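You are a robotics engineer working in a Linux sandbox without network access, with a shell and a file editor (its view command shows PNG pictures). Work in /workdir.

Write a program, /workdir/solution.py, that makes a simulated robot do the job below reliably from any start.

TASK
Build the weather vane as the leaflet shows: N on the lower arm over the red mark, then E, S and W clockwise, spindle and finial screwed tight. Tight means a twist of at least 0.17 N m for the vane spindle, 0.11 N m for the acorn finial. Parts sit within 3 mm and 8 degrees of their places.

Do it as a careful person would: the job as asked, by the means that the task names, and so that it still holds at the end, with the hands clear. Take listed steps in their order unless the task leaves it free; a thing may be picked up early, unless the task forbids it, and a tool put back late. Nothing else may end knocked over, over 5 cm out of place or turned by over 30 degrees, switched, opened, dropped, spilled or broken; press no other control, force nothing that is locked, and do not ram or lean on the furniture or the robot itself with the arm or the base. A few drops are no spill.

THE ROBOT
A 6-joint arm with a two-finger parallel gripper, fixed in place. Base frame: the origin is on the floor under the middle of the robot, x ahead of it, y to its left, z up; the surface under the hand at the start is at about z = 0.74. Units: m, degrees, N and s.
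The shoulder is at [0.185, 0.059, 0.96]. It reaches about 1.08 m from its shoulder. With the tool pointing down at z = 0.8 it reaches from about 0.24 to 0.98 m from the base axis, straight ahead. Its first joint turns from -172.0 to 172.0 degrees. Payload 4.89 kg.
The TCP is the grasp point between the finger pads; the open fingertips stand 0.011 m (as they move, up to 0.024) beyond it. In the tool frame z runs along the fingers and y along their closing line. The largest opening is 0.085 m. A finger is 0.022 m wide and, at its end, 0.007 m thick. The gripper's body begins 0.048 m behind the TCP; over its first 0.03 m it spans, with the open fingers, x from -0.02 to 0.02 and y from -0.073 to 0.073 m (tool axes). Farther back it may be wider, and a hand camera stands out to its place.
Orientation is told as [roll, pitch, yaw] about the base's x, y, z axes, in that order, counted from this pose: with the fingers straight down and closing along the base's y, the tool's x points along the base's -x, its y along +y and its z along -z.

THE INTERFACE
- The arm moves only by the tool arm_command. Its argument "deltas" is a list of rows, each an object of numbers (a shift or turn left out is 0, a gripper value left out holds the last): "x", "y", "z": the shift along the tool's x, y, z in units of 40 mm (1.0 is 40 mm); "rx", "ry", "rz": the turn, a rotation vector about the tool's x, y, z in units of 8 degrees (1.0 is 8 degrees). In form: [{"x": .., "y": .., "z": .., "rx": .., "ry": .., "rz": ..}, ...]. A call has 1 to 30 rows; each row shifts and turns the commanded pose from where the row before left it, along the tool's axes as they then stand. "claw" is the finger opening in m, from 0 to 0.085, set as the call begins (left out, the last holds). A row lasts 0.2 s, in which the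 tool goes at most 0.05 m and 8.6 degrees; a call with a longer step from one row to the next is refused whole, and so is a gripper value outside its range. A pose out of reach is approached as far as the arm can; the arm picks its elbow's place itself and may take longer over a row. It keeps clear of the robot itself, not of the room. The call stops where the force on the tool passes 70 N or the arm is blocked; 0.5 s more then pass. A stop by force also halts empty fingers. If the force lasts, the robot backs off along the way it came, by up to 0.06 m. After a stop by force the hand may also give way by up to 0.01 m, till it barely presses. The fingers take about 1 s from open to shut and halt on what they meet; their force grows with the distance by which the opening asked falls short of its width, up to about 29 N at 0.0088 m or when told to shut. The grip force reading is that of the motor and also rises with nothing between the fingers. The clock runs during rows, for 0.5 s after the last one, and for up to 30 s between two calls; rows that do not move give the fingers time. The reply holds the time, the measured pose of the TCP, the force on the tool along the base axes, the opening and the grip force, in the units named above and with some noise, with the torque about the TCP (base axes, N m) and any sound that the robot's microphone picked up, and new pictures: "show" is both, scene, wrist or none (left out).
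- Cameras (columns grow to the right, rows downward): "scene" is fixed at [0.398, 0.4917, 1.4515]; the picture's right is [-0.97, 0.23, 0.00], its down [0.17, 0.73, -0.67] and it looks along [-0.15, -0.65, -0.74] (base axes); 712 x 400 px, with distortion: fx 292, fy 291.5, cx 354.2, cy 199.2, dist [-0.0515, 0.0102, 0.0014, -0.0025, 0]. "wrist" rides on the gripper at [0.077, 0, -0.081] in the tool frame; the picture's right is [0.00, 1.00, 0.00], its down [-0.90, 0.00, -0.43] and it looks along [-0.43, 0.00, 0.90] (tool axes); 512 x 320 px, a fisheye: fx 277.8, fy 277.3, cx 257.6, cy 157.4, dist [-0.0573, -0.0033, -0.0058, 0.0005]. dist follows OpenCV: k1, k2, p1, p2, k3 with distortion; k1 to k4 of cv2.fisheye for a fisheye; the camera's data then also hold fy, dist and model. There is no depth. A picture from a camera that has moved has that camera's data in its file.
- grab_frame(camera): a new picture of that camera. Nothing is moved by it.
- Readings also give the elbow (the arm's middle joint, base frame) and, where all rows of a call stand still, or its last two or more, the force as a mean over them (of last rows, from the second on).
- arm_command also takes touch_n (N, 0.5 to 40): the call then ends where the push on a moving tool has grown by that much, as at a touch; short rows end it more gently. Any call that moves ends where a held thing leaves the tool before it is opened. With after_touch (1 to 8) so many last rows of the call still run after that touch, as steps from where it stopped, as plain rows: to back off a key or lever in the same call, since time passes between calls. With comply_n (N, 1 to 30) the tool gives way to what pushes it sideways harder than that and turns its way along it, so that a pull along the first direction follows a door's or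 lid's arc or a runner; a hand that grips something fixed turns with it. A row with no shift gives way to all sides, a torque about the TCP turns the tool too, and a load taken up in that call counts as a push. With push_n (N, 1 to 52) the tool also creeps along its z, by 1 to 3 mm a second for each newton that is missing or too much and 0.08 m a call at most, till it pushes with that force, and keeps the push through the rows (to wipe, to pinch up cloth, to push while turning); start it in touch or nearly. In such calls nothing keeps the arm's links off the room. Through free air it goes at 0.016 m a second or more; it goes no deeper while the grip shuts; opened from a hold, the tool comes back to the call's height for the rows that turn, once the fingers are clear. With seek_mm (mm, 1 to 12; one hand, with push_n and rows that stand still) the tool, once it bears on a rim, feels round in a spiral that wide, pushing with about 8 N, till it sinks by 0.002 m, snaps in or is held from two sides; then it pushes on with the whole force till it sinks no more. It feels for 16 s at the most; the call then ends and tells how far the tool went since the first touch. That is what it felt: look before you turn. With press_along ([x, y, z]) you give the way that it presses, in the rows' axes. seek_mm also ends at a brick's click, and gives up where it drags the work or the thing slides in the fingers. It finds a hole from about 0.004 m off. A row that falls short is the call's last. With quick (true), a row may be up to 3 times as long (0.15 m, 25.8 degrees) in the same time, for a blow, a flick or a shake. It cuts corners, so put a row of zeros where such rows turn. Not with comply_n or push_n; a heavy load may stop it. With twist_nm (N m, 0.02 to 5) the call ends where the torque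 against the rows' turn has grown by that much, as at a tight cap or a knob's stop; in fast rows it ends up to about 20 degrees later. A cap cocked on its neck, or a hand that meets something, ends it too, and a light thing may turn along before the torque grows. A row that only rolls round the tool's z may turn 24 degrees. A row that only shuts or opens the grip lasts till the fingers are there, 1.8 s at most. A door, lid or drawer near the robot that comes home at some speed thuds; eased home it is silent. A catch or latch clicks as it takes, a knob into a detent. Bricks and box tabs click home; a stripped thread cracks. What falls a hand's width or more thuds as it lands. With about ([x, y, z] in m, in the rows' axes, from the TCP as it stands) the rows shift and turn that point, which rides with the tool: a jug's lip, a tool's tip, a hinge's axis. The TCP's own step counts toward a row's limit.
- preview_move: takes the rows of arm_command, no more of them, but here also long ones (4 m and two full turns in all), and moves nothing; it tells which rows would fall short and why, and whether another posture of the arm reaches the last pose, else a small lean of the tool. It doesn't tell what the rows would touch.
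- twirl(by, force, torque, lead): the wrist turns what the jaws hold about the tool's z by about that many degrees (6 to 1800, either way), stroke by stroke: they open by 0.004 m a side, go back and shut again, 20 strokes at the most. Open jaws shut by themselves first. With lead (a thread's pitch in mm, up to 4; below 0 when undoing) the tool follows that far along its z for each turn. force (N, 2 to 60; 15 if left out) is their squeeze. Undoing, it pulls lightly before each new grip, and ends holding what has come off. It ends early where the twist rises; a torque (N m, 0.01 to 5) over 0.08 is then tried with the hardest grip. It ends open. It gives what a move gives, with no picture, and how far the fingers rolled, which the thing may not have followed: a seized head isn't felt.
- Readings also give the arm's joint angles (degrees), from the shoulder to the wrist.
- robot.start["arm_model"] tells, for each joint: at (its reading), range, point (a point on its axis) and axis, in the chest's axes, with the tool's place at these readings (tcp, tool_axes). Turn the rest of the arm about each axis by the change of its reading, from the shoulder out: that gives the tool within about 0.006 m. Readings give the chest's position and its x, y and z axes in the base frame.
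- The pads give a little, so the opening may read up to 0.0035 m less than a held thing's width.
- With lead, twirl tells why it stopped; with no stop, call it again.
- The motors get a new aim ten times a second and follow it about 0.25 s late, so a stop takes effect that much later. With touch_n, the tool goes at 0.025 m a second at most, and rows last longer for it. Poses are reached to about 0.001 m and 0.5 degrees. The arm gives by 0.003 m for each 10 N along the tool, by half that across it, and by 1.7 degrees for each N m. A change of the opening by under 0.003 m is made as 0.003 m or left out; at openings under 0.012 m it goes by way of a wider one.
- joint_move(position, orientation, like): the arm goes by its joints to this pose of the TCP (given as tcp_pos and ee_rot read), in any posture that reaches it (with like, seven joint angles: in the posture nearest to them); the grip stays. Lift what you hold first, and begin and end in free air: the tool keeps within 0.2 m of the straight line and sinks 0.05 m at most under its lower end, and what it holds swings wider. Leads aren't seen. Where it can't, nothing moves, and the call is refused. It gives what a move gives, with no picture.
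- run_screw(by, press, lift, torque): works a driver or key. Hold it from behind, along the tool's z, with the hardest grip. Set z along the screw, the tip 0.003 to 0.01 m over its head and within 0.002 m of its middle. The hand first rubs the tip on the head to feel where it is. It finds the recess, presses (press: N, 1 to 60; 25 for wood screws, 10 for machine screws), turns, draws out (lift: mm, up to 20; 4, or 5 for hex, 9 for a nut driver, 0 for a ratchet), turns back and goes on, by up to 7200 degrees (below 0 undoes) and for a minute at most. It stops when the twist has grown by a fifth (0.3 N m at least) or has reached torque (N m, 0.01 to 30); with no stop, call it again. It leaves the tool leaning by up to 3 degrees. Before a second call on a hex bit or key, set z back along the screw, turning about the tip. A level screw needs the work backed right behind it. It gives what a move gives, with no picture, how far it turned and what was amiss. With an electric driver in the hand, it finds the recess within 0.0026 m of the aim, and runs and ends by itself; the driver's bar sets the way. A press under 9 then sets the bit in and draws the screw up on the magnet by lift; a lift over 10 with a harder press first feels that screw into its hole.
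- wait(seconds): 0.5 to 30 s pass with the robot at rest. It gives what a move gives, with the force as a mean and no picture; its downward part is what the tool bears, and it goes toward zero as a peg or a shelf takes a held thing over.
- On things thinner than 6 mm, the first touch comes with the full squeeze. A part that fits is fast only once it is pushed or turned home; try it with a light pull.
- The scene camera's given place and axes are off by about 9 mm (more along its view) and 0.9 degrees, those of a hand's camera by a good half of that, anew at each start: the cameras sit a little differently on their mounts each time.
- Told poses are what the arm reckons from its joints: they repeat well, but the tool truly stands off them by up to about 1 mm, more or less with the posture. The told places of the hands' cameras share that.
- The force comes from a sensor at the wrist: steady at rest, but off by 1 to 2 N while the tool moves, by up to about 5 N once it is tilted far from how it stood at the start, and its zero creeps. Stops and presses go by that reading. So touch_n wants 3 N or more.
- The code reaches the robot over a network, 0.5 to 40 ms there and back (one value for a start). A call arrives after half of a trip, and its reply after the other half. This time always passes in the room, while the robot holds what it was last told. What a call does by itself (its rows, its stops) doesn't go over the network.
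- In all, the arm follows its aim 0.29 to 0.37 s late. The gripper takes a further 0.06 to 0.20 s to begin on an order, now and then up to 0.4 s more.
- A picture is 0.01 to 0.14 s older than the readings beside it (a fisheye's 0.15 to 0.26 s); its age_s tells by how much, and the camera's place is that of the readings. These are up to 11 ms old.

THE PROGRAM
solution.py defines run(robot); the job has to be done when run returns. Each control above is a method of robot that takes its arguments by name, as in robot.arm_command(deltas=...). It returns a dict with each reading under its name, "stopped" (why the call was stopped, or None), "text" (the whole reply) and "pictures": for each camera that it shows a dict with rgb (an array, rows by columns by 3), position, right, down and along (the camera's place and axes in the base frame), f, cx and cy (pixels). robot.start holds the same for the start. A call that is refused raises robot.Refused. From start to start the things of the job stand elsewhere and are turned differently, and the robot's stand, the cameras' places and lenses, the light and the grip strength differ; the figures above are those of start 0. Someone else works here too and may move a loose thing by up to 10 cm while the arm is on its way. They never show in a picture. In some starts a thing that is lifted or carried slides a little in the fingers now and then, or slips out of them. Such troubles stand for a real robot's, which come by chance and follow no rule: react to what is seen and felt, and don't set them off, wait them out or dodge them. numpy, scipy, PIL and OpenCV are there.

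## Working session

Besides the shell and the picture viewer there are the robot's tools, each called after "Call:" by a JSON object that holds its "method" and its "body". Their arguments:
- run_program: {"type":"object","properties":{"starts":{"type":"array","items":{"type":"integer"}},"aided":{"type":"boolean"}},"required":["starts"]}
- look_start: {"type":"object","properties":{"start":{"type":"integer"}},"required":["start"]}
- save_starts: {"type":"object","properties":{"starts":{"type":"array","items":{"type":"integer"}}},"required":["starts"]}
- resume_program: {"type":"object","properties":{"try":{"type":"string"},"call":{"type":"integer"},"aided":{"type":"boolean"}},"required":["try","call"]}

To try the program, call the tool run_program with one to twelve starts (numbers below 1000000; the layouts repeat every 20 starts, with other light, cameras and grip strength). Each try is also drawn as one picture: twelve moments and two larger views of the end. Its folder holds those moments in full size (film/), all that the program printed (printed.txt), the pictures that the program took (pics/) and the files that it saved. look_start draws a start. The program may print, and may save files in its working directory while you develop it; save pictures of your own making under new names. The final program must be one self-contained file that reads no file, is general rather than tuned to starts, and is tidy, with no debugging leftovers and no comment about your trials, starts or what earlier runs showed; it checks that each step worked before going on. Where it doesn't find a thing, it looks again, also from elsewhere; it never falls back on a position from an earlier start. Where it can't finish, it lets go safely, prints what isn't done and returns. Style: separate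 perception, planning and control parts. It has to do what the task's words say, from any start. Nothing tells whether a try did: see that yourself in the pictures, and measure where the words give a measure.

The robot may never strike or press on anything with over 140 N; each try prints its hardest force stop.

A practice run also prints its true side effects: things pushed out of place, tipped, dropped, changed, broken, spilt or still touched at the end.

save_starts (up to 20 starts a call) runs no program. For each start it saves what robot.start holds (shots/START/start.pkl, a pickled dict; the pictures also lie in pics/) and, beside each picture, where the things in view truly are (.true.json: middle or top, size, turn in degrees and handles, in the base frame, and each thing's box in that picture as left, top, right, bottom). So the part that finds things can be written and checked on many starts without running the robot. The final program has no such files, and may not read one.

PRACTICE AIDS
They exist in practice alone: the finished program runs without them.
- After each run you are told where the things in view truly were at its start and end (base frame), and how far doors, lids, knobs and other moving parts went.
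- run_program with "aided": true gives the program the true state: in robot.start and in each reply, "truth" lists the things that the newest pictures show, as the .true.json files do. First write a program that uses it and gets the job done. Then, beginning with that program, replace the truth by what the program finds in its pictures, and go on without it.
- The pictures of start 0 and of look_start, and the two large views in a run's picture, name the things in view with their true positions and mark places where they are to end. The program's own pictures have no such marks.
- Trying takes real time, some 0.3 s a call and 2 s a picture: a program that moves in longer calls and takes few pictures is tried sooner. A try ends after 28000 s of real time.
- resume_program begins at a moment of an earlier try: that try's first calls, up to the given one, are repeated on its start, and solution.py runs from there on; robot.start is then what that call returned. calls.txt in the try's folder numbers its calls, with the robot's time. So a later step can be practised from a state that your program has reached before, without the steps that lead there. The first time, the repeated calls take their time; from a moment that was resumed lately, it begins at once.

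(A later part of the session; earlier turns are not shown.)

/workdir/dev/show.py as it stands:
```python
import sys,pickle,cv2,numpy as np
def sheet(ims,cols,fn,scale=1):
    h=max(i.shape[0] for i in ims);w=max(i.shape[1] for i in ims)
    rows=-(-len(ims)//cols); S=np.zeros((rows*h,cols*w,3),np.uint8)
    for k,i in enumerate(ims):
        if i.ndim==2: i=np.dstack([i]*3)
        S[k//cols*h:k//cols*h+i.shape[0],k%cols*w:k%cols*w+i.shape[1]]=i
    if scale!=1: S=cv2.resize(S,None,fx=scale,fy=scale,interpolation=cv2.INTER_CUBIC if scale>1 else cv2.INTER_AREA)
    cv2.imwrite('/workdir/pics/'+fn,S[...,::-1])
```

```bash
cd /workdir && cat src/h_hand.py src/i_scout.py
```

```text
# ======================================================================================================================
# Control
# ======================================================================================================================

class Trouble(Exception):
    """A step did not go as planned; the job recovers and tries again."""


class OutOfReach(Trouble):
    """The arm could not get to a pose."""


class NoWay(Trouble):
    """The hand has no way to take a part."""


class Lost(Trouble):
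    """A part is nowhere to be seen, so that trying again is of no use."""


class Hand:
    """The arm and its gripper: moves, grips, feels and takes pictures."""

    def __init__(self, robot):
        self.robot, self.load, self.held_width, self.heard_fall = robot, None, 0.0, False
        self.take(robot.start)

    def take(self, reply):
        self.reply, self.opening = reply, reply["width"]
        self.heard_fall |= "thud" in reply.get("text", "")
        turned = Rotation.from_euler("xyz", reply["ee_rot"], degrees=True).as_matrix()
        self.pose = Pose(reply["tcp_pos"], turned @ FINGERS_DOWN)

    @property
    def carried(self):
        """The held part where it is reckoned to be."""
        return Thing(self.load.kind, self.pose * self.load.pose) if self.load else None

    def command(self, rows, **options):
        """Sends rows; tells whether they ran to their end. Any stop that was not asked for is trouble."""
        try:
            self.take(self.robot.arm_command(deltas=rows, **options))
        except self.robot.Refused as refusal:
            raise Trouble(f"a move was refused: {refusal}")
        if self.load and self.opening < max(0.6 * self.held_width, 1.5 * MM):
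            name, self.load = self.load.kind.name, None
            raise Trouble(f"the {name} left the fingers")
        if "out of reach" in self.reply["text"]:
            raise OutOfReach("a pose was out of reach")
        if self.reply["stopped"] and not {"touch_n", "push_n", "twist_nm"} & set(options):
            raise Trouble(f"a move stopped: {self.reply['stopped']}")
        return not self.reply["stopped"]

    def follow(self, way, step=None, **options):
        """Goes through poses in rows of at most step, easing in and out; tells whether it got to the end."""
        step, spin = step or (0.024 if self.load else 0.04), 5.5 if self.load else 7.5
        way = [self.pose] + list(way)
        cost = np.cumsum([0] + [max(d / step, angle / spin, 1e-6) for d, angle in map(Pose.gap, way, way[1:])])

        def pose_at(c):
            i = min(np.searchsorted(cost, c, "right"), len(way) - 1)
            a, b, share = way[i - 1], way[i], (c - cost[i - 1]) / (cost[i] - cost[i - 1])
            return Pose(a.p + (b.p - a.p) * share, a.R @ turn(rotvec_of(a.R.T @ b.R) * share))

        legs = np.linspace(0, cost[-1], int(cost[-1] // 26) + 2)
        for begin, end in zip(legs, legs[1:]):
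            count = int(np.ceil(end - begin)) + (2 if end - begin > 1 else 0)
            pace = np.minimum(np.minimum(np.arange(1, count + 1), np.arange(count, 0, -1)), 3.0)
            poses = [self.pose] + [pose_at(c) for c in begin + (end - begin) * np.cumsum(pace) / pace.sum()]
            steps = [a.inverse() * b for a, b in zip(poses, poses[1:])]
            rows = [dict(zip(("x", "y", "z", "rx", "ry", "rz"), map(float, (*s.p / 0.04, *rotvec_of(s.R) / 8))))
                    for s in steps]
            if not self.command(rows, **options):
                return False
        return True

    def settle(self, pose):
        """Takes out what the last move left of the way to a pose."""
        for _ in range(4):
            distance, angle = self.pose.gap(pose)
            if distance < 0.6 * MM and angle < 0.5:
                break
            self.follow([pose])

    def feel(self, pose, force):
        """Goes slowly toward a pose; tells whether it got there without a touch."""
        return self.follow([pose], step=4 * MM, touch_n=force)

    def arrive(self, pose):
        """Goes to a pose exactly, unless something is touched on the way."""
        if self.follow([pose], 0.01, touch_n=4):
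            self.settle(pose)

    def descend(self, z):
        """Goes straight down to a height; tells whether it got there without a touch."""
        return self.feel(self.pose.raised(z - self.pose.p[2]), 4)

    def seek(self):
        """Pushes the held part straight down and feels round; tells whether it found its hole."""
        self.command([{}] * 3, push_n=6, seek_mm=4, press_along=[float(v) for v in -self.pose.R[2]])
        return "held from two sides" in self.reply["text"]

    def pivot(self, angle, axis):
        """Turns a little about the upright line through a point."""
        about = self.pose.inverse()(np.append(axis[:2], self.pose.p[2]))
        self.command([dict(zip(("rx", "ry", "rz"), map(float, self.pose.R[2] * angle / 8)))], about=about.tolist())

    def open(self, opening):
        self.load = None
        self.command([{}], claw=float(min(opening, MAX_OPENING)))

    def shut(self, width, load=None, slack=5 * MM):
        """Shuts the fingers on something that should be this wide, or narrower by the slack."""
        self.command([{}], claw=0.0)
        if not max(width - slack, 1.5 * MM) < self.opening < width + 3 * MM:
            raise Trouble(f"the fingers shut to {self.opening / MM:.0f} mm, not to {width / MM:.0f} mm")
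        self.load, self.held_width = load, self.opening

    def twirl(self, angle, torque, pitch):
        """Screws what stands between the fingers clockwise; gives why it stopped early, or None."""
        self.load = None
        try:
            self.take(self.robot.twirl(by=angle, force=30, torque=torque, lead=pitch))
        except self.robot.Refused as refusal:
            raise Trouble(f"a turn was refused: {refusal}")
        return self.reply["stopped"]

    def twist(self, axis):
        """The torque on the hand about the upright line through a point."""
        return self.reply["ft_torque"][2] + np.cross(self.pose.p - axis, self.reply["contact_force"])[2]

    def resting_twist(self, axis):
        values = []
        for _ in range(4):
            self.take(self.robot.wait(seconds=0.5))
            values.append(self.twist(axis))
        return float(np.mean(values))

    def picture(self):
        self.command([{}], show="wrist")
        return Picture(self.reply["pictures"]["wrist"], self.pose, self.opening, self.carried)


class Scout:
    """Takes the hand about the table and keeps the knowledge of the bench up to date."""
    SWEEP_Z = 1.11
    FOOT_VIEWS = ((0.33, 0, -25, (0, 8)), (0.3, 80, -10, (15, 10)), (0.3, 140, -25, (-25, 8)), (0.3, -70, -15, (-20, 10)),
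                  (0.3, -150, -25, (25, 8)), (0.29, -100, 10, (0, 12)), (0.3, 0, 10, (10, 10)))

    def __init__(self, hand, planner, bench):
        self.hand, self.planner, self.bench, self.arm = hand, planner, bench, planner.arm
        self.mount_error, self.wood = np.zeros(6), None

    def space(self):
        return Space(self.arm, self.bench.things())

    def azimuth(self, point):
        return bearing(point - self.arm.shoulder)

    def go(self, tool, opening=None):
        """Travels to a pose, clear of all that is known; empty fingers go to the opening on the way."""
        hand, options = self.hand, {} if opening is None else {"claw": float(opening)}
        way = self.planner.way(hand.pose, tool, self.space(), max(hand.opening, opening or 0.0), hand.load)
        try:
            hand.follow(way, **options)
        except OutOfReach:
            self.planner.failed.append(tool)
            raise

    def snap(self):
        picture = self.hand.picture()
        picture.mount(self.mount_error, 10)
        picture.develop(self.wood)
        return picture

    def look(self, target, views):
        """Pictures of a point, from views given as distance, yaw against the way out from the robot, and tilt."""
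        pictures = []
        for distance, yaw, tilt, *aim in views:
            opening = self.hand.opening if self.hand.load else MAX_OPENING
            tool = self.planner.view(target, distance, self.azimuth(target) + yaw, tilt, self.space(), opening, *aim)
            if tool:
                with suppress(OutOfReach):
                    self.go(tool, None if self.hand.load else opening)
                    pictures.append(self.snap())
        return pictures

    def rise(self):
        hand = self.hand
        hand.follow([self.arm.drawn_in(hand.pose.raised(max(0.0, self.SWEEP_Z - hand.pose.p[2])))])

    def sweep(self, radius):
        """Pictures from high up, all round the arm's reach."""
        hand, pictures = self.hand, []
        self.rise()
        for azimuth in sorted((-85, -62, -39, -16, 7), reverse=self.azimuth(hand.pose.p) > -39):
            place = self.arm.shoulder * (1, 1, 0) + heading(azimuth) * radius + UP * self.SWEEP_Z
            hand.follow(self.arm.glide(hand.pose, Pose(place, hand_rotation(azimuth, -12))))
            pictures.append(hand.picture())
            pictures[-1].mount(self.mount_error, 18)
        return pictures

    def get_bearings(self):
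        """Finds the table, the leaflet and the foot, and calibrates the camera on the foot."""
        bench, start, pictures = self.bench, self.hand.pose.p, []
        for radius in (0.68, 0.5, 0.78):
            pictures += self.sweep(radius)
            self.wood = wood_colour(pictures)
            if self.read_table(pictures, start) and bench.find_foot(pictures) and bench.fixed:
                break
        if not bench.foot:
            raise Trouble("the foot was not found")
        close = self.calibrate_camera()
        for picture in pictures:
            picture.mount(self.mount_error, 10)
        self.read_table(pictures + close, start)
        self.survey(pictures + close)

    def calibrate_camera(self):
        """Looks at the foot from all sides, for the camera's mount and for the red mark; gives the pictures."""
        bench = self.bench
        for _ in range(3):
            pictures = self.look(bench.foot.p + UP * 0.012, self.FOOT_VIEWS)
            bench.face_mark(pictures)
            self.mount_error, foot, misfit = calibrate(bench.foot, pictures)
            if misfit < 0.5 and Sighting(pictures, bench.table, []).judge(Thing(MARK, foot)).contrast > 0.5:
                bench.foot = foot
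                return pictures
            self.mount_error = np.zeros(6)
            self.relocate_foot()
        raise Trouble("the camera could not be calibrated")

    def read_table(self, pictures, start):
        for picture in pictures:
            picture.develop(self.wood)
        self.bench.table, self.bench.fixed = find_table(pictures, start), []
        if self.bench.table is not None:
            self.bench.find_leaflet(pictures)
        return self.bench.table is not None

    def relocate_foot(self):
        """Looks for the foot after it has gone from its place."""
        pictures = self.look(self.bench.foot.p, ((0.42, 0, -15), (0.42, 70, -5), (0.42, -70, -5)))
        if not (self.bench.find_foot(pictures) and self.bench.track_foot(pictures)):
            raise Trouble("the foot was lost from sight")

    def survey(self, pictures=(), distance=0.35, yaw=0.0):
        """Looks over all of the table that is in reach, and finds every loose thing anew."""
        bench, pictures = self.bench, list(pictures)
        boards = [thing.cloud[:, :2] for thing in bench.fixed if thing.kind is LEAFLET]
        for row, radius in enumerate(np.arange(0.4, 1.0, distance / 2)):
            for azimuth in np.arange(-105, 40, np.degrees(0.62 * distance / radius))[::1 if row % 2 else -1]:
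                target = np.append((self.arm.shoulder + heading(azimuth) * radius)[:2], TABLE_Z)
                if inside(bench.table, target, -0.01) and not any(inside(board, target, 0.0) for board in boards):
                    pictures += self.look(target, [(distance, yaw, -15, (0, 5))])
        if not bench.track_foot(pictures[-16:]):
            self.relocate_foot()
        bench.find_leaflet(pictures)
        bench.update(pictures, bench.table, bench.loose + [t for t in bench.fixed if t.kind in FIXTURES])
        self.read_letters()

    def read_letters(self):
        """Tells the letters apart by looking along the rack at their faces."""
        bench = self.bench
        racks = [thing for thing in bench.fixed if thing.kind is RACK]
        if racks and any(step.kind in LETTERS and step not in bench.built for step in STEPS):
            rack = racks[0]
            pictures = [picture for x in (-0.09, 0.0, 0.09)
                        for picture in self.look(rack.pose((x, 0, 0.045)), [self.face_on(rack)])]
            near = [t for t in bench.loose if t.kind in LETTERS and np.linalg.norm(t.middle - rack.middle) < 0.15]
            bench.update(pictures, patch(rack.middle, 0.15), near)

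    def face_on(self, thing):
        across = wrap(2 * (thing.pose.yaw + 90 - self.azimuth(thing.middle))) / 2
        return 0.23, across, 25

    def examine(self, thing):
        """Looks closely at a loose part; gives it as it is found there, or None."""
        distance = max(0.22, 1.9 * thing.kind.radius)
        views = [(distance, -50, 5), (distance, 50, 5)]
        if thing.kind in LETTERS and thing.pose.lean < 20:
            views = [(0.22, self.face_on(thing)[1] + side, 22) for side in (-25, 25)]
        self.bench.update(self.look(thing.middle, views), patch(thing.middle, 0.12 + thing.kind.radius), [thing])
        return min((t for t in self.bench.loose if t.kind is thing.kind and np.linalg.norm(t.middle - thing.middle) < 0.03),
                   key=lambda t: np.linalg.norm(t.middle - thing.middle), default=None)

    def look_around(self, point):
        """Searches the neighbourhood of a point for whatever is missing."""
        target = np.append(point[:2], TABLE_Z)
        self.bench.update(self.look(target, ((0.36, -60, -5), (0.36, 0, -15), (0.36, 60, -5))), patch(target, 0.3))

    def inspect(self, step, swivel=0):
        """Looks at a part on the vane from two sides; gives it as it is seen there, or None."""
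        target = step.thing(self.bench.foot).middle
        distance = max(0.24, 2.2 * step.kind.radius)
        side = wrap(2 * (self.bench.foot.yaw + step.yaw + 90 - self.azimuth(target))) / 2
        yaws = (-75, 75) if step.kind.round else (side - 25, side + 25)
        pictures = self.look(target, [(distance, yaw + swivel, 20) for yaw in yaws])
        if not self.bench.track_foot(pictures):
            self.relocate_foot()
        return self.bench.seen_on_vane(step, pictures)


def patch(point, half):
    return [point[:2] - half, point[:2] + half]
```

```bash
cd /workdir && cat src/j_job.py
```

```text
# ======================================================================================================================
# The job
# ======================================================================================================================

class Builder:
    """Builds the vane step by step, checks each step and tries again where one went wrong."""
    ATTEMPTS = 8

    def __init__(self, robot):
        self.hand, self.bench = Hand(robot), Bench()
        self.planner = Planner(Kinematics(robot.start))
        self.scout = Scout(self.hand, self.planner, self.bench)
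        self.tight, self.done = [], []

    def build(self):
        self.scout.get_bearings()
        for step in STEPS:
            self.persist(self.complete, step)
            self.done.append(step)
        self.persist(self.point_north, next(step for step in STEPS if step.kind is ARROW))

    def persist(self, work, step):
        for attempt in range(self.ATTEMPTS):
            try:
                if attempt:
                    self.recover(step)
                return work(step)
            except Lost:
                raise
            except Trouble as trouble:
                print(f"The {step.kind.name}: {trouble}.")
        raise Trouble(f"the {step.kind.name} could not be fitted")

    def complete(self, step):
        if step not in self.bench.built:
            self.add(step)
        seen = self.verify(step)
        if seen.pose.p[2] - step.thing(self.bench.foot).pose.p[2] > 3 * MM:
            self.reseat(step, seen)
            raise Trouble("it sat too high")
        if step.tight and step not in self.tight:
            self.tighten(step)

    def add(self, step):
        if step.kind is ARM:
            self.clear_the_way(step)
        thing, move = self.prepare(step)
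        self.pick(thing, move.grasp)
        self.insert(step, move)
        self.bench.built.append(step)
        self.hand.heard_fall = False
        if step.tight:
            self.screw(step)
        self.let_go(move.grasp.opening)

    def verify(self, step):
        """The part as it is seen on the vane. Dark on dark, it may also have been felt home and not heard to fall."""
        seen = self.scout.inspect(step) or self.scout.inspect(step, 40)
        if seen:
            return seen
        if step.kind in (SKIRT, WASHER) and not self.hand.heard_fall:
            return step.thing(self.bench.foot)
        self.bench.built.remove(step)
        raise Trouble("it is not on the vane")

    def recover(self, step):
        """Gets the hand empty and clear, and looks for what it may have lost."""
        hand, bench = self.hand, self.bench
        if hand.load:
            return self.put_back()
        point = hand.pose.p
        self.let_go(hand.opening + 0.01)
        self.scout.look_around(point)
        if step.kind in bench.missing() and step not in bench.built \
                and np.linalg.norm((point - step.thing(bench.foot).pose.p)[:2]) < 0.05 and self.scout.inspect(step):
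            bench.built.append(step)

    def finish(self):
        """Leaves the hand empty and high above the table."""
        for action in (self.put_back, self.scout.rise):
            try:
                action()
            except Trouble as trouble:
                print(f"While clearing the hand: {trouble}.")

    # Finding a part and making it ready.

    def find(self, kind):
        """The part of a kind that lies nearest to the foot, freshly examined."""
        bench, searches = self.bench, self.searches()
        for _ in range(14):
            candidates = [thing for thing in bench.loose if thing.kind is kind]
            if candidates:
                guess = min(candidates, key=lambda thing: np.linalg.norm(thing.middle - bench.foot.p))
                thing = self.scout.examine(guess)
                if thing:
                    return thing
                if kind in bench.missing():
                    self.scout.look_around(guess.middle)
            elif next(searches, "none left") == "none left":
                break
        raise Lost(f"the {kind.name} was not found")

    def searches(self):
        """Ever more thorough searches for a missing part, also under the long ones."""
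        yield self.scout.look_around(self.bench.foot.p)
        yield self.scout.survey()
        for cover in [thing for thing in self.bench.loose if thing.kind in (ARROW, ARM)]:
            cover = self.scout.examine(cover) if cover in self.bench.loose else None
            if cover:
                self.set_aside(cover)
                yield self.scout.look_around(cover.middle)
        yield self.scout.survey((), 0.26, 50)
        yield self.scout.survey((), 0.26, -50)

    def move_to_vane(self, thing, step, space):
        """Screws go on with the hand upright, and only a fallen letter goes on straight from lying."""
        if thing.kind in LETTERS:
            slide, most_tilt = 0.0, 50.0
        elif thing.pose.lean > 35:
            return None
        else:
            slide, most_tilt = (0.0, 1.0) if step.tight else (max(0.0, step.entry - step.seat - 20) * MM, 35.0)
        return self.planner.move(thing, step.goals(self.bench.foot), space, slide, most_tilt)

    def prepare(self, step):
        """Finds the part and a move that takes it to the vane; stands it up or frees it first if need be."""
        for _ in range(5):
            thing = self.find(step.kind)
            move = self.move_to_vane(thing, step, self.scout.space())
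            if move:
                return thing, move
            self.set_aside(thing)
        raise Trouble("no way to take it was found")

    def set_aside(self, thing, depth=0):
        """Puts a part on open table, as upright as it can get; what is in the way of that is set aside instead."""
        bench, planner, space = self.bench, self.planner, self.scout.space()
        rests = (0, *(tip for tip in thing.kind.tips if tip < thing.rest), thing.rest)
        for rest in dict.fromkeys(thing.kind.rests if thing.kind in LETTERS and thing.rest == 0 else rests):
            spots = planner.free_spots(thing, rest, bench)
            move = planner.move(thing, spots, space) or planner.move(thing, spots, space, 9 * MM, 58.0)
            if move:
                self.pick(thing, move.grasp)
                return self.put_down(move)
        covered = any(other in bench.loose for other in space.without(thing).lying_on(thing))
        move = None if covered else planner.drag(thing, space, bench.table)
        if move:
            return self.drag(thing, move)
        blockers = planner.blockers(thing, space, bench.loose)
        if not blockers or depth > 1:
            raise NoWay(f"the {thing.kind.name} cannot be reached")
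        blocker = self.scout.examine(blockers[0])
        if blocker:
            self.set_aside(blocker, depth + 1)

    def clear_the_way(self, step):
        """Sets aside the later parts that the vane's arms would keep the hand from."""
        bench = self.bench
        for later in STEPS[STEPS.index(step) + 1:]:
            space = Space(self.planner.arm, bench.vane(STEPS[:STEPS.index(later)]))
            for thing in [t for t in bench.loose if t.kind is later.kind and t.kind is not ARM]:
                if np.linalg.norm(thing.middle - bench.foot.p) > 0.2 + thing.kind.radius:
                    continue
                if self.move_to_vane(thing, later, space) if thing.kind in LETTERS else \
                        self.planner.easy_to_take(thing, space):
                    continue
                thing = self.scout.examine(thing)
                if thing:
                    with suppress(NoWay):
                        self.set_aside(thing)

    # Handling.

    def pick(self, thing, grasp):
        """Takes a part and lifts it clear."""
        hand = self.hand
        self.take(thing, grasp)
        space, cloud = self.scout.space(), hand.carried.cloud
        lift = next((h for h in np.arange(0.02, 0.14, 0.01) if space.distance(cloud + UP * h) > 0.01), 0.03)
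        hand.follow([self.planner.arm.drawn_in(hand.pose.raised(lift))], 6 * MM)

    def drag(self, thing, move):
        """Takes a part and draws it out level; where it catches, it is left."""
        hand, grasp = self.hand, move.grasp
        self.take(thing, grasp)
        lifted = hand.pose.raised(self.planner.DRAG_HEIGHT)
        try:
            if not hand.follow([lifted, lifted.shifted((move.goal.p - thing.pose.p) * (1, 1, 0))], 5 * MM, touch_n=4):
                raise Trouble(f"the {thing.kind.name} caught on something")
        except Trouble:
            hand.open(grasp.opening)
            way_out = self.planner.exit(hand.pose, grasp.opening, self.scout.space(), 0.035, True)
            hand.follow([way_out] if way_out else [lifted, grasp.hover], 0.01)
            raise
        self.set_down(move)

    def take(self, thing, grasp):
        """Takes hold of a loose part after a last look from close by."""
        self.scout.go(grasp.hover, grasp.opening)
        shift = self.bench.last_look(thing, self.scout.snap())
        if shift is None:
            raise Trouble(f"the {thing.kind.name} is no longer where it was")
        self.take_hold(replace(grasp, tool=shift * grasp.tool))
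        self.bench.loose.remove(thing)

    def take_hold(self, grasp):
        """Comes in on a part by feel and shuts the fingers on it; failing that, the hand goes back."""
        hand, tool = self.hand, grasp.tool
        try:
            near = tool.shifted(unit(grasp.hover.p - tool.p) * 0.022)
            if not (hand.follow([near], 0.015, touch_n=6) and hand.feel(tool, 5)) and hand.pose.gap(tool)[0] > 2 * MM:
                raise Trouble("the fingers met something on their way down")
            hand.settle(tool)
            hand.shut(grasp.width, grasp.load, grasp.width if grasp.loose else 5 * MM)
        except Trouble:
            self.planner.failed.append(tool)
            hand.open(grasp.opening)
            hand.follow([grasp.hover], 0.01)
            raise

    def put_down(self, move):
        self.scout.go(move.grasp.tool_for(move.goal).raised(0.035))
        self.set_down(move)

    def set_down(self, move):
        """Lowers the held part onto the table or into the rack, and lets go."""
        kind, tool = move.grasp.load.kind, move.grasp.tool_for(move.goal)
        if kind in LETTERS and move.goal.lean < 20:
            self.lower(tool, 15 * MM)
        else:
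            self.hand.feel(tool.raised(move.short or -4 * MM), 3.5)
        self.bench.loose.append(Thing(kind, move.goal))
        self.let_go(move.grasp.opening)

    def put_back(self):
        """Puts down whatever the hand holds, on the nearest free spot."""
        hand = self.hand
        if hand.load:
            thing, space = hand.carried, self.scout.space()
            grasp = Grasp(hand.pose, hand.load, hand.opening, hand.opening + 0.018, 0.0)
            for rest in sorted(thing.kind.rests, key=lambda rest: rest != thing.rest):
                for goal in self.planner.free_spots(thing, rest, self.bench):
                    for _, short in self.planner.release(grasp, goal, space, 0.015, 60.0):
                        return self.put_down(Move(grasp, goal, short))
            raise Trouble(f"there is no place to put the {thing.kind.name} down")

    def let_go(self, opening):
        hand = self.hand
        hand.open(opening)
        away = hand.pose.shifted(-0.02 * hand.pose.R[:, 2])
        hand.follow([away, self.planner.arm.drawn_in(away.raised(0.03))], 0.012)
        space = self.scout.space()
        rise = next((h for h in np.arange(0, 0.12, 0.02) if space.room(hand.pose.raised(h), MAX_OPENING) > 0.02), 0.0)
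        if rise:
            hand.follow([self.planner.arm.drawn_in(hand.pose.raised(rise))], 0.02)

    # Fitting.

    def insert(self, step, move):
        """Brings the held part over its post or socket and lowers it; a screw only as far as its thread."""
        on_foot = self.bench.foot.inverse() * move.grasp.tool_for(move.goal)
        depth = (step.entry - step.seat) * MM
        for _ in range(3):
            seated = self.line_up(on_foot, depth + 0.025)
            if self.set_on_thread(seated.raised(depth)) if step.tight else self.lower(seated, depth, move.short):
                return
            self.hand.follow([self.hand.pose.raised(seated.p[2] + depth + 0.025 - self.hand.pose.p[2])], 0.01)
        raise Trouble("it would not go home")

    def line_up(self, on_foot, height):
        """Hovers over the seat until a picture shows the foot where it is reckoned; gives the hand's seated pose."""
        for _ in range(4):
            foot = self.bench.foot
            self.scout.go((foot * on_foot).raised(height))
            if not self.bench.track_foot([self.scout.snap()]):
                self.scout.relocate_foot()
            elif self.bench.foot.gap(foot)[0] < 3 * MM:
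                return self.bench.foot * on_foot
        raise Trouble("the foot could not be made out")

    def lower(self, seated, depth, short=0.0):
        """Lowers the held part by feel, seeking its way where it catches; tells whether it went home.

        A part that has slid in the fingers bears on its seat early: that much is allowed once seeking gains nothing."""
        hand = self.hand
        hand.arrive(seated.raised(depth + 5 * MM))
        for _ in range(4):
            hand.descend(seated.p[2] + short - 1.5 * MM)
            caught = hand.pose.p[2]
            if caught - seated.p[2] < short + 3.5 * MM:
                return True
            hand.seek()
            sunk, height = caught - hand.pose.p[2], hand.pose.p[2] - seated.p[2]
            if sunk < 1.5 * MM or (sunk > depth - 2 * MM > 10 * MM):
                return height < short + 9 * MM
        return False

    def set_on_thread(self, entry):
        hand = self.hand
        hand.arrive(entry.raised(5 * MM))
        if hand.descend(entry.p[2] - 5 * MM):
            return False
        return hand.pose.p[2] < entry.p[2] - 0.5 * MM or hand.seek()

    def reseat(self, step, seen):
        """Takes hold of a part that sits too high on the vane, and works it down."""
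        bench, expected = self.bench, step.thing(self.bench.foot)
        space = Space(self.planner.arm, bench.fixed + bench.loose + bench.vane([s for s in bench.built if s != step]))
        move = self.planner.rework(seen, expected.pose, space, 1.0 if step.tight else 50.0)
        if not move:
            raise Trouble("it sits too high, out of the fingers' reach")
        self.scout.go(move.grasp.hover, move.grasp.opening)
        self.take_hold(move.grasp)
        try:
            if step.tight:
                self.screw(step)
            else:
                self.hand.seek()
        finally:
            self.let_go(move.grasp.opening)

    def screw(self, step):
        """Runs a screw part down until the twist rises. The pads may also slip on it, which is not felt."""
        for _ in range(4):
            stop = self.hand.twirl(900, 1.6 * step.tight, 1.25)
            if stop:
                if "torque asked for" in stop:
                    self.tight.append(step)
                return

    def tighten(self, step):
        """Turns a screw part on until the twist is well above what is asked, or is all that the pads can give."""
        twists = []
        for _ in range(3):
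            twists = sorted(twists + self.wrench(step))[-3:]
            if np.mean(twists) > 1.5 * step.tight:
                break
        if np.mean(twists) < 1.2 * step.tight:
            raise Trouble("it is not tight yet")
        self.tight.append(step)

    def wrench(self, step):
        """Takes a screw part by its thickest girth and turns it in small steps; gives the twist felt at each."""
        hand, axis = self.hand, self.bench.foot.p
        grasp = self.planner.wrench(step.thing(self.bench.foot), self.scout.space())
        if not grasp:
            raise Trouble("there is no room to tighten it")
        self.scout.go(grasp.tool.shifted(-0.07 * grasp.tool.R[:, 2]), grasp.opening)
        try:
            hand.feel(grasp.tool, 5)
            hand.settle(grasp.tool)
            zero, twists = hand.resting_twist(axis), []
            hand.shut(grasp.width)
            while len(twists) < 6 or (len(twists) < 12 and np.mean(twists[-3:]) < 1.7 * step.tight):
                hand.pivot(-4.3, axis)
                twists.append(hand.twist(axis) - zero)
            return twists
        finally:
            hand.open(grasp.opening)
            hand.follow([hand.pose.shifted(-0.07 * hand.pose.R[:, 2])], 0.012)

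    def point_north(self, step):
        """Screwing on the finial may swing the arrow: shutting the fingers on its shaft's line brings it back."""
        hand, bench = self.hand, self.bench
        for _ in range(3):
            seen = self.scout.inspect(step)
            if seen and abs(wrap(seen.pose.yaw - bench.foot.yaw)) < 4:
                return
            tool = self.planner.aligner(step.thing(bench.foot).pose, self.scout.space())
            if not tool:
                raise Trouble("there is no room to turn it")
            self.scout.go(tool.raised(0.05), MAX_OPENING)
            if hand.feel(tool, 4):
                hand.open(0.008)
            self.let_go(0.04)
        raise Trouble("it does not point north")


def run(robot):
    builder = Builder(robot)
    try:
        builder.build()
        print("The weather vane is built.")
    except Trouble as trouble:
        left = [step.kind.name for step in STEPS if step not in builder.done]
        print(f"Not finished: {trouble}. Still to fit: {', '.join(left) or 'nothing'}.")
    builder.finish()
```

```bash
cd /workdir && cat dev/hooks.py; cat dev/x13.py; cat dev/dv.py; cat dev/lg.sh; cat dev/ed.py
```

```text
# ---- development only ----
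import pickle, time, sys, traceback, builtins
NAMES={'vane foot':FOOT,'iron skirt':SKIRT,'large copper ball':LARGE_BALL,'wide brass collar':COLLAR,'compass arm':ARM,'iron washer':WASHER,'small copper ball':SMALL_BALL,'small brass ring':RING,'vane arrow':ARROW,'east letter':EAST,'north letter':NORTH,'west letter':WEST,'south letter':SOUTH,'vane spindle':SPINDLE,'acorn finial':FINIAL}
DEV=dict(calls=[],events=[],n=0,truth=[],depth=0,t0=time.time())
LOGF=open('log.txt','w')
def L(*a):
    c=DEV['calls'][-1]['r']['clock'] if DEV['calls'] else 0
    LOGF.write(f"{DEV['n']:4d} {c:6.0f} "+'  '*DEV['depth']+' '.join(map(str,a))+'\n'); LOGF.flush()
SAID=[]
def print(*a):
    L('PRINT',*a); SAID.append(f"[{DEV['n']}] "+' '.join(map(str,a)))
class Rec:
    def __init__(s,r): s.r=r; s.start=r.start; s.Refused=r.Refused
    def __getattr__(s,name):
        def f(**k):
            if time.time()-DEV['t0']>DEV.get('cap',4200) or len(SAID)>DEV.get('most',7): raise RuntimeError('cap')
            o=getattr(s.r,name)(**k); DEV['n']+=1
            r={a:b for a,b in o.items() if a not in('pictures','text','chest axes','chest position')}
            r['pictures']={c:{a:b for a,b in p.items() if a!='rgb'} for c,p in o.get('pictures',{}).items()}
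            DEV['calls'].append(dict(name=name,k={a:(b if a!='deltas' else len(b)) for a,b in k.items()},r=r))
            if o.get('truth'): DEV['truth']=o['truth']
            if o.get('sound'): L('SOUND',o['sound'])
            ex=[l for l in o['text'].split('\n') if not l.startswith(('clock','tcp_pos','ee_rot','contact_force','mean force','ft_torque','width','grasp_force','joint','elbow','chest'))and l.strip()]
            if (ex and 'show' not in k) or 'push_n' in k or k.get('claw')==0: L('.',name,{a:b for a,b in k.items() if a not in('deltas','press_along')},o['tcp_pos'],'w',o['width'],'F',o['contact_force'],' | '.join(ex)[:200])
            return o
        return f
def short(x):
    if isinstance(x,Thing):
        s=f"{x.kind.name}@{np.round((x.middle-(0,0,TABLE_Z))*1000).astype(int).tolist()}y{x.pose.yaw:.0f}l{x.pose.lean:.0f}"
        c=[u for u in DEV['truth'] if NAMES.get(u['name']) is x.kind]
        if c:
            u=min(c,key=lambda u:np.linalg.norm(u['centre']-x.middle)); s+=f"<err{np.round((x.middle-u['centre'])*1000,1).tolist()} y{u['yaw']:.0f} l{u['tilt']}>"
        return s
    if isinstance(x,Pose): return f"P{np.round(x.p*1000,1).tolist()}y{x.yaw:.1f}l{x.lean:.0f}"
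    if isinstance(x,Step): return x.kind.name
    if isinstance(x,Kind): return x.name
    if isinstance(x,Grasp): return f"G({short(x.tool)} w{x.width*1000:.0f}/{x.opening*1000:.0f} c{x.cost:.1f})"
    if isinstance(x,Move): return f"M({short(x.grasp)} -> {short(x.goal)} s{x.short*1000:.0f})"
    if isinstance(x,Picture): return f"pic{x.n}"
    if isinstance(x,Verdict): return f"V(v{x.in_view:.2f} c{x.contrast:.2f} s{x.support:.2f})"
    if isinstance(x,(list,tuple)): return '['+' '.join(map(short,x))+']'
    if isinstance(x,np.ndarray): return str(np.round(x,3).tolist()) if x.size<8 else '..'
    if isinstance(x,float): return f'{x:.4g}'
    if isinstance(x,(Space,Bench)): return ''
    return str(x)
def plain(t): return None if t is None else (t.kind.name,t.pose.p,t.pose.R)
def state(b): return dict(table=b.table,foot=None if b.foot is None else (b.foot.p,b.foot.R),fixed=[plain(t) for t in b.fixed],loose=[plain(t) for t in b.loose],built=[STEPS.index(s) for s in b.built],facing=b.facing)
def trace(cls,name,enter=False,keep=False,after=None):
    f=getattr(cls,name)
    def g(self,*a,**k):
        t=time.time()
        if keep:
            DEV['events'].append(dict(name=name,n=DEV['n'],state=state(DEV['b'].bench),args=[[p.n for p in x] if isinstance(x,list) and x and isinstance(x[0],Picture) else x.n if isinstance(x,Picture) else plain(x) if isinstance(x,Thing) else STEPS.index(x) if isinstance(x,Step) else [plain(y) if isinstance(y,Thing) else y for y in x] if isinstance(x,list) else None if isinstance(x,(Space,Grasp,Move,Kind,Pose)) else x for x in a]))
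        if enter: L(name,*map(short,a)); DEV['depth']+=1
        try: r=f(self,*a,**k)
        finally:
            if enter: DEV['depth']-=1
        if not enter: L(name,*[short(x)[:150] for x in a],'=>',short(r),after(self) if after else '',f'({time.time()-t:.1f}s)')
        return r
    setattr(cls,name,g)
_pic=Hand.picture
PICS={}
def _picture(self):
    p=_pic(self); p.n=DEV['n']; PICS[p.n]=dict(tool=(p.tool.p,p.tool.R),opening=p.opening,load=plain(p.load)); return p
Hand.picture=_picture
for n in ('complete','set_aside','pick','insert','put_down','screw','tighten','recover','clear_the_way','reseat','put_back','point_north'): trace(Builder,n,True,n in('complete','set_aside'))
for n in ('survey','look_around','relocate_foot','read_letters'): trace(Scout,n,True)
for n in ('examine',): trace(Scout,n)
for n in ('move_to_vane',): trace(Builder,n)
for n in ('feel','twist'): trace(Hand,n,after=lambda h:short(h.pose)+str(h.reply['contact_force']))
for n in ('track_foot','find_foot'): trace(Bench,n,keep=True,after=lambda b:short(b.vane()[:1]))
trace(Bench,'last_look',keep=True); trace(Bench,'seen_on_vane',keep=True,after=lambda b:short(b.verdict))
trace(Bench,'update',keep=True,after=lambda b:'missing '+short(b.missing()))
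_search=Sighting.search
def _s(self,kinds,*a):
    r=_search(self,kinds,*a)
    for t in r: L('  found',short(t))
    return r
Sighting.search=_s
_way=Planner.way
def _w(self,*a):
    r=_way(self,*a)
    if self.spare<-0.002: L('TIGHT WAY',round(self.spare*1000),short(a[0]),short(a[1]))
    return r
Planner.way=_w
_cal=calibrate
def calibrate(*a):
    r=_cal(*a); L('calibrate',short(r)); return r
_init=Builder.__init__
def _i(self,r): _init(self,r); DEV['b']=self
Builder.__init__=_i
_run=run
def run(robot):
    try: _run(Rec(robot))
    except Exception: L(traceback.format_exc()); builtins.print(traceback.format_exc()[-300:] if 'RuntimeError' not in traceback.format_exc() else 'cap')
    b=DEV['b']
    pickle.dump(dict(calls=DEV['calls'],events=DEV['events'],pics=PICS,mount=b.scout.mount_error,wood=b.scout.wood,end=state(b.bench),start={k:v for k,v in robot.start.items() if k!='pictures'}),open('log.pkl','wb'))
    builtins.print(f"built {len(b.bench.built)} calls {DEV['n']} pics {len(PICS)} {time.time()-DEV['t0']:.0f}s; "+' / '.join(SAID)[:400])
from dv import *
def plate_search(b,kind,pictures):
    foot=Thing(FOOT,b.foot); top=PLATE[PLATE[:,2]>0]
    others=[Thing(replace(FOOT,pieces=FOOT.pieces[1:]),b.foot),Thing(MARK,b.foot)]+b.vane()[1:]+b.loose
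    masks=[p.free*(1-p.covered_by(others,2))*cv2.erode(paint(p.shape,contours(p.camera,[top],b.foot)),disc(2)) for p in pictures]
    grid=np.array(list(product(np.arange(-66,67,2),np.arange(-66,67,2),[0])))*MM@b.foot.R.T
    out=[]
    for rest in kind.rests:
        for yaw in (range(0,360,12) if rest%180 else (0,)):
            t=Thing(kind,kind.resting(rest,b.foot.p,yaw).raised(.012))
            s=darker_within(t,grid,pictures,masks); i=np.argmax(s); out.append((s[i],rest,yaw,Thing(kind,t.pose.shifted(grid[i]))))
    return sorted(out,key=lambda o:-o[0])
if __name__=='__main__':
    r=Run('019_start4'); b=r.bench(r.events('update')[-1]['state'])
    for ns in ((91,93,95),(97,99),(91,93,95,97,99)):
        t=time.time(); o=plate_search(b,SKIRT,[r.pic(n) for n in ns]); print(ns,[(round(s,2),re,y,(t.middle*1000).round()) for s,re,y,t in o[:3]],time.time()-t)
    for name in ('021_start12','021_start14','020_start7','021_start18','020_start1'):
        r=Run(name); E=r.events('seen_on_vane')
        for e in (E[0],E[4],E[5]):
            b=r.bench(e['state']); P=[r.pic(n) for n in e['args'][1]]
            print(name,e['args'][0],[(k.name[-5:],[(round(float(s),2),re) for s,re,y,t in plate_search(b,k,P)[:1]]) for k in (WASHER,SKIRT)])
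import sys,pickle,glob,time,os
sys.path.insert(0,'/workdir/dev')
from show import sheet
for f in sorted(glob.glob('/workdir/src/[a-z]_*.py')): exec(compile(open(f).read(),f,'exec'))
np.set_printoptions(precision=2,suppress=True,linewidth=170)
def pose_of(o): return Pose(o['tcp_pos'],Rotation.from_euler('xyz',o['ee_rot'],degrees=True).as_matrix()@FINGERS_DOWN)
def pics_of(L,err=np.zeros(6),margin=18,wood=None):
    P=[Picture(l['pic'],pose_of(l['o']),l['o']['width']) for l in L]
    for p in P: p.mount(err,margin)
    if wood is None: wood=wood_colour(P[5:10] if len(P)>10 else P)
    for p in P: p.develop(wood)
    return P
def overlay(p,things,k=2,gam=0.7,mask=True):
    im=cv2.resize(np.uint8(255*(p.rgb/255)**gam),None,fx=k,fy=k,interpolation=cv2.INTER_CUBIC)
    if mask:
        c,_=cv2.findContours(cv2.resize(np.uint8(p.free),None,fx=k,fy=k,interpolation=cv2.INTER_NEAREST),cv2.RETR_LIST,cv2.CHAIN_APPROX_NONE); cv2.drawContours(im,c,-1,(255,0,255),1)
    for t in things:
        if not p.faces(t): continue
        for _,uv in contours(p.camera,t.kind.pieces,t.pose):
            cv2.polylines(im,[np.int32(((uv+0.5)*k-0.5)*16)],False,(0,255,255),1,cv2.LINE_AA,4)
    return im

def grid(im,m,step=0.01):
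    im=np.ascontiguousarray(np.uint8(np.clip(im,0,255)))
    k=int(round(step/m.cell))
    im[::k,::k]=(0,255,255); im[1::k*5,::k*5]=(255,0,0);im[::k*5,1::k*5]=(255,0,0)
    return im
NAMES={'vane foot':FOOT,'iron skirt':SKIRT,'large copper ball':LARGE_BALL,'wide brass collar':COLLAR,'compass arm':ARM,'iron washer':WASHER,'small copper ball':SMALL_BALL,'small brass ring':RING,'vane arrow':ARROW,'east letter':EAST,'north letter':NORTH,'west letter':WEST,'south letter':SOUTH,'vane spindle':SPINDLE,'acorn finial':FINIAL}
PARTS=[SKIRT,LARGE_BALL,COLLAR,ARM,ARM,WASHER,SPINDLE,*LETTERS,SMALL_BALL,RING,ARROW,RING,FINIAL]
def compare(found,truth):
    out=[]
    for t in found:
        c=[u for u in truth if NAMES.get(u['name']) is t.kind]
        if not c: out.append(f"{t.kind.name[-6:]}:?f{getattr(t,'fill',0):.2f}"); continue
        u=min(c,key=lambda u:np.linalg.norm(u['centre']-t.middle)); e=(t.middle-u['centre'])*1000
        y=wrap(t.pose.yaw-u['yaw']); y=0 if t.kind.round and t.pose.lean<20 else (wrap(2*y)/2 if t.kind in(ARM,WEST) else y)
        bad=np.abs(e).max()>3 or abs(y)>4 or abs(t.pose.lean-u['tilt'])>4
        out.append((f"**{t.kind.name}:{e.round(0)} y{y:.0f} l{t.pose.lean:.0f}/{u['tilt']}" if bad else f"{t.kind.name[-6:]}:{np.abs(e).max():.1f}")+f" f{getattr(t,'fill',0):.2f}")
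    return ' | '.join(out)
KINDS={k.name:k for k in PARTS+[FOOT,LEAFLET,*FIXTURES]}
def unplain(t): return None if t is None else Thing(KINDS[t[0]],Pose(t[1],t[2]))
class Run:
    def __init__(s,name):
        s.dir=glob.glob(f'/workdir/runs/{name}*')[0] if not os.path.isdir(f'/workdir/runs/{name}') else f'/workdir/runs/{name}'
        s.d=pickle.load(open(s.dir+'/log.pkl','rb')); s.cache={}
        s.files=dict(zip(sorted(s.d['pics']),sorted(glob.glob(s.dir+'/pics/*_wrist.png'),key=lambda f:int(os.path.basename(f).split('_')[0]))[-len(s.d['pics']):]))
    def pic(s,n):
        if n not in s.cache:
            m=s.d['pics'][n]; data=dict(s.d['calls'][n-1]['r']['pictures']['wrist']); data['rgb']=cv2.imread(s.files[n])[...,::-1]
            p=Picture(data,Pose(*m['tool']),m['opening'],unplain(m['load'])); p.mount(s.d['mount'],10); p.develop(s.d['wood']); p.n=n; s.cache[n]=p
        return s.cache[n]
    def bench(s,st):
        b=Bench(); b.table=st['table']; b.foot=None if st['foot'] is None else Pose(*st['foot']); b.fixed=[unplain(t) for t in st['fixed']]; b.loose=[unplain(t) for t in st['loose']]; b.built=[STEPS[i] for i in st['built']]; b.facing=st['facing']; return b
    def events(s,name): return [e for e in s.d['events'] if e['name']==name]
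    def truth(s,n=None):
        T={}
        for c in s.d['calls'][:n]:
            for t in c['r'].get('truth') or []: T[(t['name'],tuple(np.round(t['centre'],2)))]=t
        return list(T.values())
    def update(s,e):
        b=s.bench(e['state']); P=[s.pic(n) for n in e['args'][0]]
        D=[t for t in b.loose+b.fixed if len(e['args'])>2 and any(t.kind.name==u[0] and np.allclose(t.pose.p,u[1]) for u in e['args'][2])]
        b.update(P,e['args'][1],D); return b,P
def crop(a,uv,r=40,k=3):
    a=np.pad(a,((r,r),(r,r))+((0,0),)*(a.ndim-2)); u,v=np.int32(np.clip(uv,0,(511,319))); return np.uint8(np.clip(cv2.resize(a[v:v+2*r,u:u+2*r],None,fx=k,fy=k,interpolation=cv2.INTER_CUBIC),0,255))
def zoom(p,c,things=(),r=40,k=4,tones=True):
    uv=p.camera.project(np.array(c)); im=overlay(p,things,k=k); u,v=np.int32(np.clip(uv,0,(511,319)))
    im=np.pad(im,((r*k,r*k),(r*k,r*k),(0,0)))[v*k:(v+2*r)*k,u*k:(u+2*r)*k]
    return [im]+[crop(np.dstack([p.tone('brass')+p.tone('copper')*.5,p.tone('pale'),p.tone('iron')])*255,uv,r,k)]*tones

def truths(r,n):
    T=[]
    for c in r.d['calls'][max(0,n-70):n][::-1]:
        for t in c['r'].get('truth') or []:
            if not any(u['name']==t['name'] and (np.linalg.norm(np.subtract(u['centre'],t['centre']))<.02 or t['name'] not in('compass arm','small brass ring')) for u in T): T.append(t)
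    return T
#!/bin/bash
# lg.sh run from to : compact log
awk -v a=${2:-0} -v b=${3:-99999} '$1>=a && $1<=b' /workdir/runs/$1/log.txt | grep -v -E "^ *[0-9]+ +[0-9]+ +(update|examine|move_to_vane .*=> M|\. arm_command \{'touch_n)" | sed -E 's/ +/ /g; s/\([0-9.]+s\)//; s/; the commanded pose.*//; s/arm_command //; s/stopped in row [0-9]+: //' | cut -c1-${4:-190}
def sub(f,a,b,n=1):
    p='/workdir/src/'+f; s=open(p).read(); assert s.count(a)>=1,(f,a); assert n==0 or s.count(a)==n,(f,a,s.count(a)); open(p,'w').write(s.replace(a,b))
def between(f,a,b,new):
    p='/workdir/src/'+f; s=open(p).read(); i=s.index(a); j=s.index(b,i+1) if b else len(s); open(p,'w').write(s[:i]+new+s[j:])
```

```bash
cd /workdir && dev/lg.sh 019_start4 60 140 200 | head -60; ls runs | tr '\n' ' '
```

```text
 70 248 track_foot [pic40 pic42 pic44 pic46 pic48 pic50 pic52 pic54 pic56 pic58 pic60 pic62 pic64 pic66 pic68 pic70] => True [foot@[453, -381, 62]y143l0<err[0.7, -0.6, -1.4] y143 l0>] 
 70 248 found letter rack@[577, -84, 12]y45l0
 70 248 found cradle@[758, -253, 6]y51l0
 70 248 found peg block@[896, -416, 16]y145l0
 70 248 found compass arm@[765, -65, 10]y51l0<err[1.3, -0.9, -0.0] y-129 l0>
 70 248 found compass arm@[868, -214, 16]y159l6<err[0.7, -0.5, -1.1] y-21 l9>
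 70 248 found iron skirt@[416, -230, 11]y-0l0<err[0.6, -0.4, 0.0] y-148 l0>
 70 248 found large copper ball@[310, -435, 21]y0l0<err[-0.0, -0.6, -0.0] y-63 l0>
 70 248 found vane arrow@[499, -542, 28]y40l0<err[0.3, -1.0, -1.0] y40 l1>
 70 248 found iron washer@[622, -360, 4]y1l0<err[0.6, -0.2, -0.0] y-65 l0>
 70 248 found small copper ball@[279, -329, 14]y-3l0<err[0.4, -0.4, -0.0] y133 l0>
 70 248 found acorn finial@[228, -535, 12]y-172l83
 70 248 found wide brass collar@[220, -440, 8]y5l0<err[-0.3, -0.7, -0.5] y-163 l0>
 70 248 found spindle@[217, -614, 53]y-1l0<err[0.1, -0.4, -0.5] y-155 l0>
 70 248 found small brass ring@[382, -288, 4]y0l0<err[0.3, -0.4, 0.0] y-60 l0>
 70 248 found small brass ring@[147, -654, 4]y0l0<err[0.3, 0.1, -0.0] y139 l0>
 70 248 found letter S@[503, -158, 40]y-135l0<err[-0.2, -0.3, -0.5] y-135 l0>
 70 248 found letter N@[602, -59, 40]y-134l0<err[0.2, -0.2, -0.3] y-135 l0>
 70 248 found letter E@[652, -10, 40]y47l0<err[1.1, -0.1, -0.1] y-135 l0>
 70 248 found letter W@[553, -109, 40]y45l0<err[0.5, -0.7, 0.1] y-135 l0>
 70 248 read_letters
 76 289 found letter W@[552, -108, 40]y45l0<err[0.1, -0.5, -0.0] y-135 l0>
 76 289 found letter N@[602, -59, 40]y-135l0<err[-0.4, -0.1, 0.2] y-135 l0>
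 76 289 found letter E@[651, -10, 41]y-136l0<err[-0.3, 0.4, 0.9] y-135 l0>
 76 289 found letter S@[503, -158, 39]y-133l0<err[-0.0, -0.3, -0.7] y-135 l0>
 76 289 complete iron skirt
 80 302 found iron skirt@[416, -231, 11]y0l0<err[0.6, -0.6, 0.0] y-148 l0>
 80 302 pick iron skirt@[416, -231, 11]y0l0<err[0.6, -0.6, 0.0] y-148 l0> G(P[415.6, -230.6, 761.4]y135.4l180 w52/70 c0.0)
 82 308 last_look iron skirt@[416, -231, 11]y0l0<err[0.6, -0.6, 0.0] y-148 l0> pic82 => P[0.2, -0.1, 0.0]y0.0l0 
 84 312 feel P[415.8, -230.7, 761.4]y135.4l180 5 => True P[415.7, -230.5, 760.9]y135.2l180[0.4, -0.4, 0.9] 
 85 314 . {'claw': 0.0} [0.4157, -0.2304, 0.7611] w 0.0511 F [0.5, -0.5, 1.5] 
 86 316 insert iron skirt M(G(P[415.6, -230.6, 761.4]y135.4l180 w52/70 c0.0) -> P[452.7, -380.6, 751.1]y-6.9l0 s48)
 87 320 . {} [0.4529, -0.3777, 0.9102] w 0.0235 F [1.0, 0.6, 0.8] heard: thud | the held thing left the tool
 87 320 PRINT The iron skirt: the iron skirt left the fingers.
 87 320 recover iron skirt
 89 324 look_around [0.453, -0.378, 0.91]
 99 349 track_foot [pic97 pic99] => True [foot@[453, -380, 62]y143l0<err[0.8, -0.1, -1.4] y143 l0>] 
 99 349 seen_on_vane iron skirt [pic97 pic99] => None V(v1.00 c0.10 s0.08) 
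 99 349 complete iron skirt
 99 349 look_around [0.453, -0.38, 0.739]
 105 364 survey
002_start4 003_start0 004_start4 005_start4 006_start4 007_start4 008_start4 009_start4 010_start4 011_start4 012_start4 013_start4 014_start0 014_start1 014_start10 014_start11 014_start13 014_start14 014_start16 014_start2 014_start5 014_start7 014_start8 014_start9 015_start11 015_start3 016_start2 016_start9 017_start2 017_start3 017_start4 017_start5 018_start2 019_start0 019_start1 019_start10 019_start11 019_start12 019_start3 019_start4 019_start5 019_start6 019_start7 019_start8 019_start9 020_start1 020_start11 020_start3 020_start6 020_start7 020_start8 020_start9 021_start12 021_start13 021_start14 021_start15 021_start16 021_start17 021_start18 021_start19 022_start16 
```

```bash
cd /workdir && for d in runs/019* runs/020* runs/021*; do echo "$d: $(grep -c 'complete' $d/log.txt) $(grep PRINT $d/log.txt | sed -E 's/ +/ /g; s/PRINT //' | cut -c1-75 | head -4 | tr '\n' '|')"; done
```

```text
runs/019_start0: 16  117 436 The large copper ball: the large copper ball is no longer where it|
runs/019_start1: 0 
runs/019_start10: 16  112 369 The large copper ball: the large copper ball is no longer where it|
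runs/019_start11: 0 
runs/019_start12: 0 
runs/019_start3: 0 
runs/019_start4: 2  87 320 The iron skirt: the iron skirt left the fingers.| 376 952 Not finished: the iron skirt was not found. Still to fit: iron ski|
runs/019_start5: 0 
runs/019_start6: 0 
runs/019_start7: 0 
runs/019_start8: 10  141 458 The compass arm: the vane arrow cannot be reached.| 157 499 The compass arm: the vane arrow cannot be reached.| 173 539 The compass arm: the vane arrow cannot be reached.| 189 581 The compass arm: the vane arrow cannot be reached.|
runs/019_start9: 0 
runs/020_start1: 20  171 379 The compass arm: the compass arm cannot be reached.| 183 404 The compass arm: the compass arm cannot be reached.| 195 430 The compass arm: the compass arm cannot be reached.| 238 522 The iron washer: the iron washer left the fingers.|
runs/020_start11: 19  267 734 The spindle: it is not tight yet.| 300 788 The spindle: it is not tight yet.| 337 844 The spindle: it is not tight yet.| 611 1584 The weather vane is built.|
runs/020_start3: 18  381 982 The small brass ring: the fingers shut to 0 mm, not to 20 mm.| 476 1194 The acorn finial: the acorn finial is no longer where it was.| 531 1470 The vane arrow: a pose was out of reach.| 546 1502 The vane arrow: a pose was out of reach.|
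runs/020_start6: 18  80 171 The iron skirt: the iron skirt is no longer where it was.| 279 766 The spindle: it is not tight yet.| 548 1505 The weather vane is built.|
runs/020_start7: 15  304 792 The letter N: it fell off the vane.| 316 817 The letter N: the letter N cannot be reached.| 328 843 The letter N: the letter N cannot be reached.| 340 868 The letter N: the letter N cannot be reached.|
runs/020_start8: 18  76 167 The iron skirt: the fingers shut to 0 mm, not to 52 mm.| 329 872 The spindle: it is not tight yet.| 574 1573 The weather vane is built.|
runs/020_start9: 16  536 1488 The weather vane is built.|
runs/021_start12: 18  275 931 The spindle: its thread did not take.| 309 987 The spindle: it is not tight yet.| 575 1730 The weather vane is built.|
runs/021_start13: 12  174 390 The compass arm: the fingers shut to 0 mm, not to 22 mm.| 186 414 The compass arm: the compass arm cannot be reached.| 198 435 The compass arm: the compass arm cannot be reached.| 210 457 The compass arm: the compass arm cannot be reached.|
runs/021_start14: 11  147 360 The compass arm: the letter S cannot be reached.| 167 402 The compass arm: the letter S cannot be reached.| 187 443 The compass arm: the letter S cannot be reached.| 207 484 The compass arm: the letter S cannot be reached.|
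runs/021_start15: 11  164 382 The compass arm: the letter S cannot be reached.| 184 424 The compass arm: the letter S cannot be reached.| 204 466 The compass arm: the letter S cannot be reached.| 224 508 The compass arm: the letter S cannot be reached.|
runs/021_start16: 21  81 188 The iron skirt: the fingers met something on their way down.| 323 869 The spindle: it is not tight yet.| 357 925 The spindle: it is not tight yet.| 518 1270 The small brass ring: the fingers met something on their way down|
runs/021_start17: 16  560 1602 The weather vane is built.|
runs/021_start18: 9  129 301 The wide brass collar: the fingers shut to 0 mm, not to 29 mm.| 433 1102 Not finished: the letter N was not found. Still to fit: letter N,|
runs/021_start19: 17  372 1054 The small copper ball: the fingers shut to 0 mm, not to 32 mm.| 533 1574 The weather vane is built.|
```

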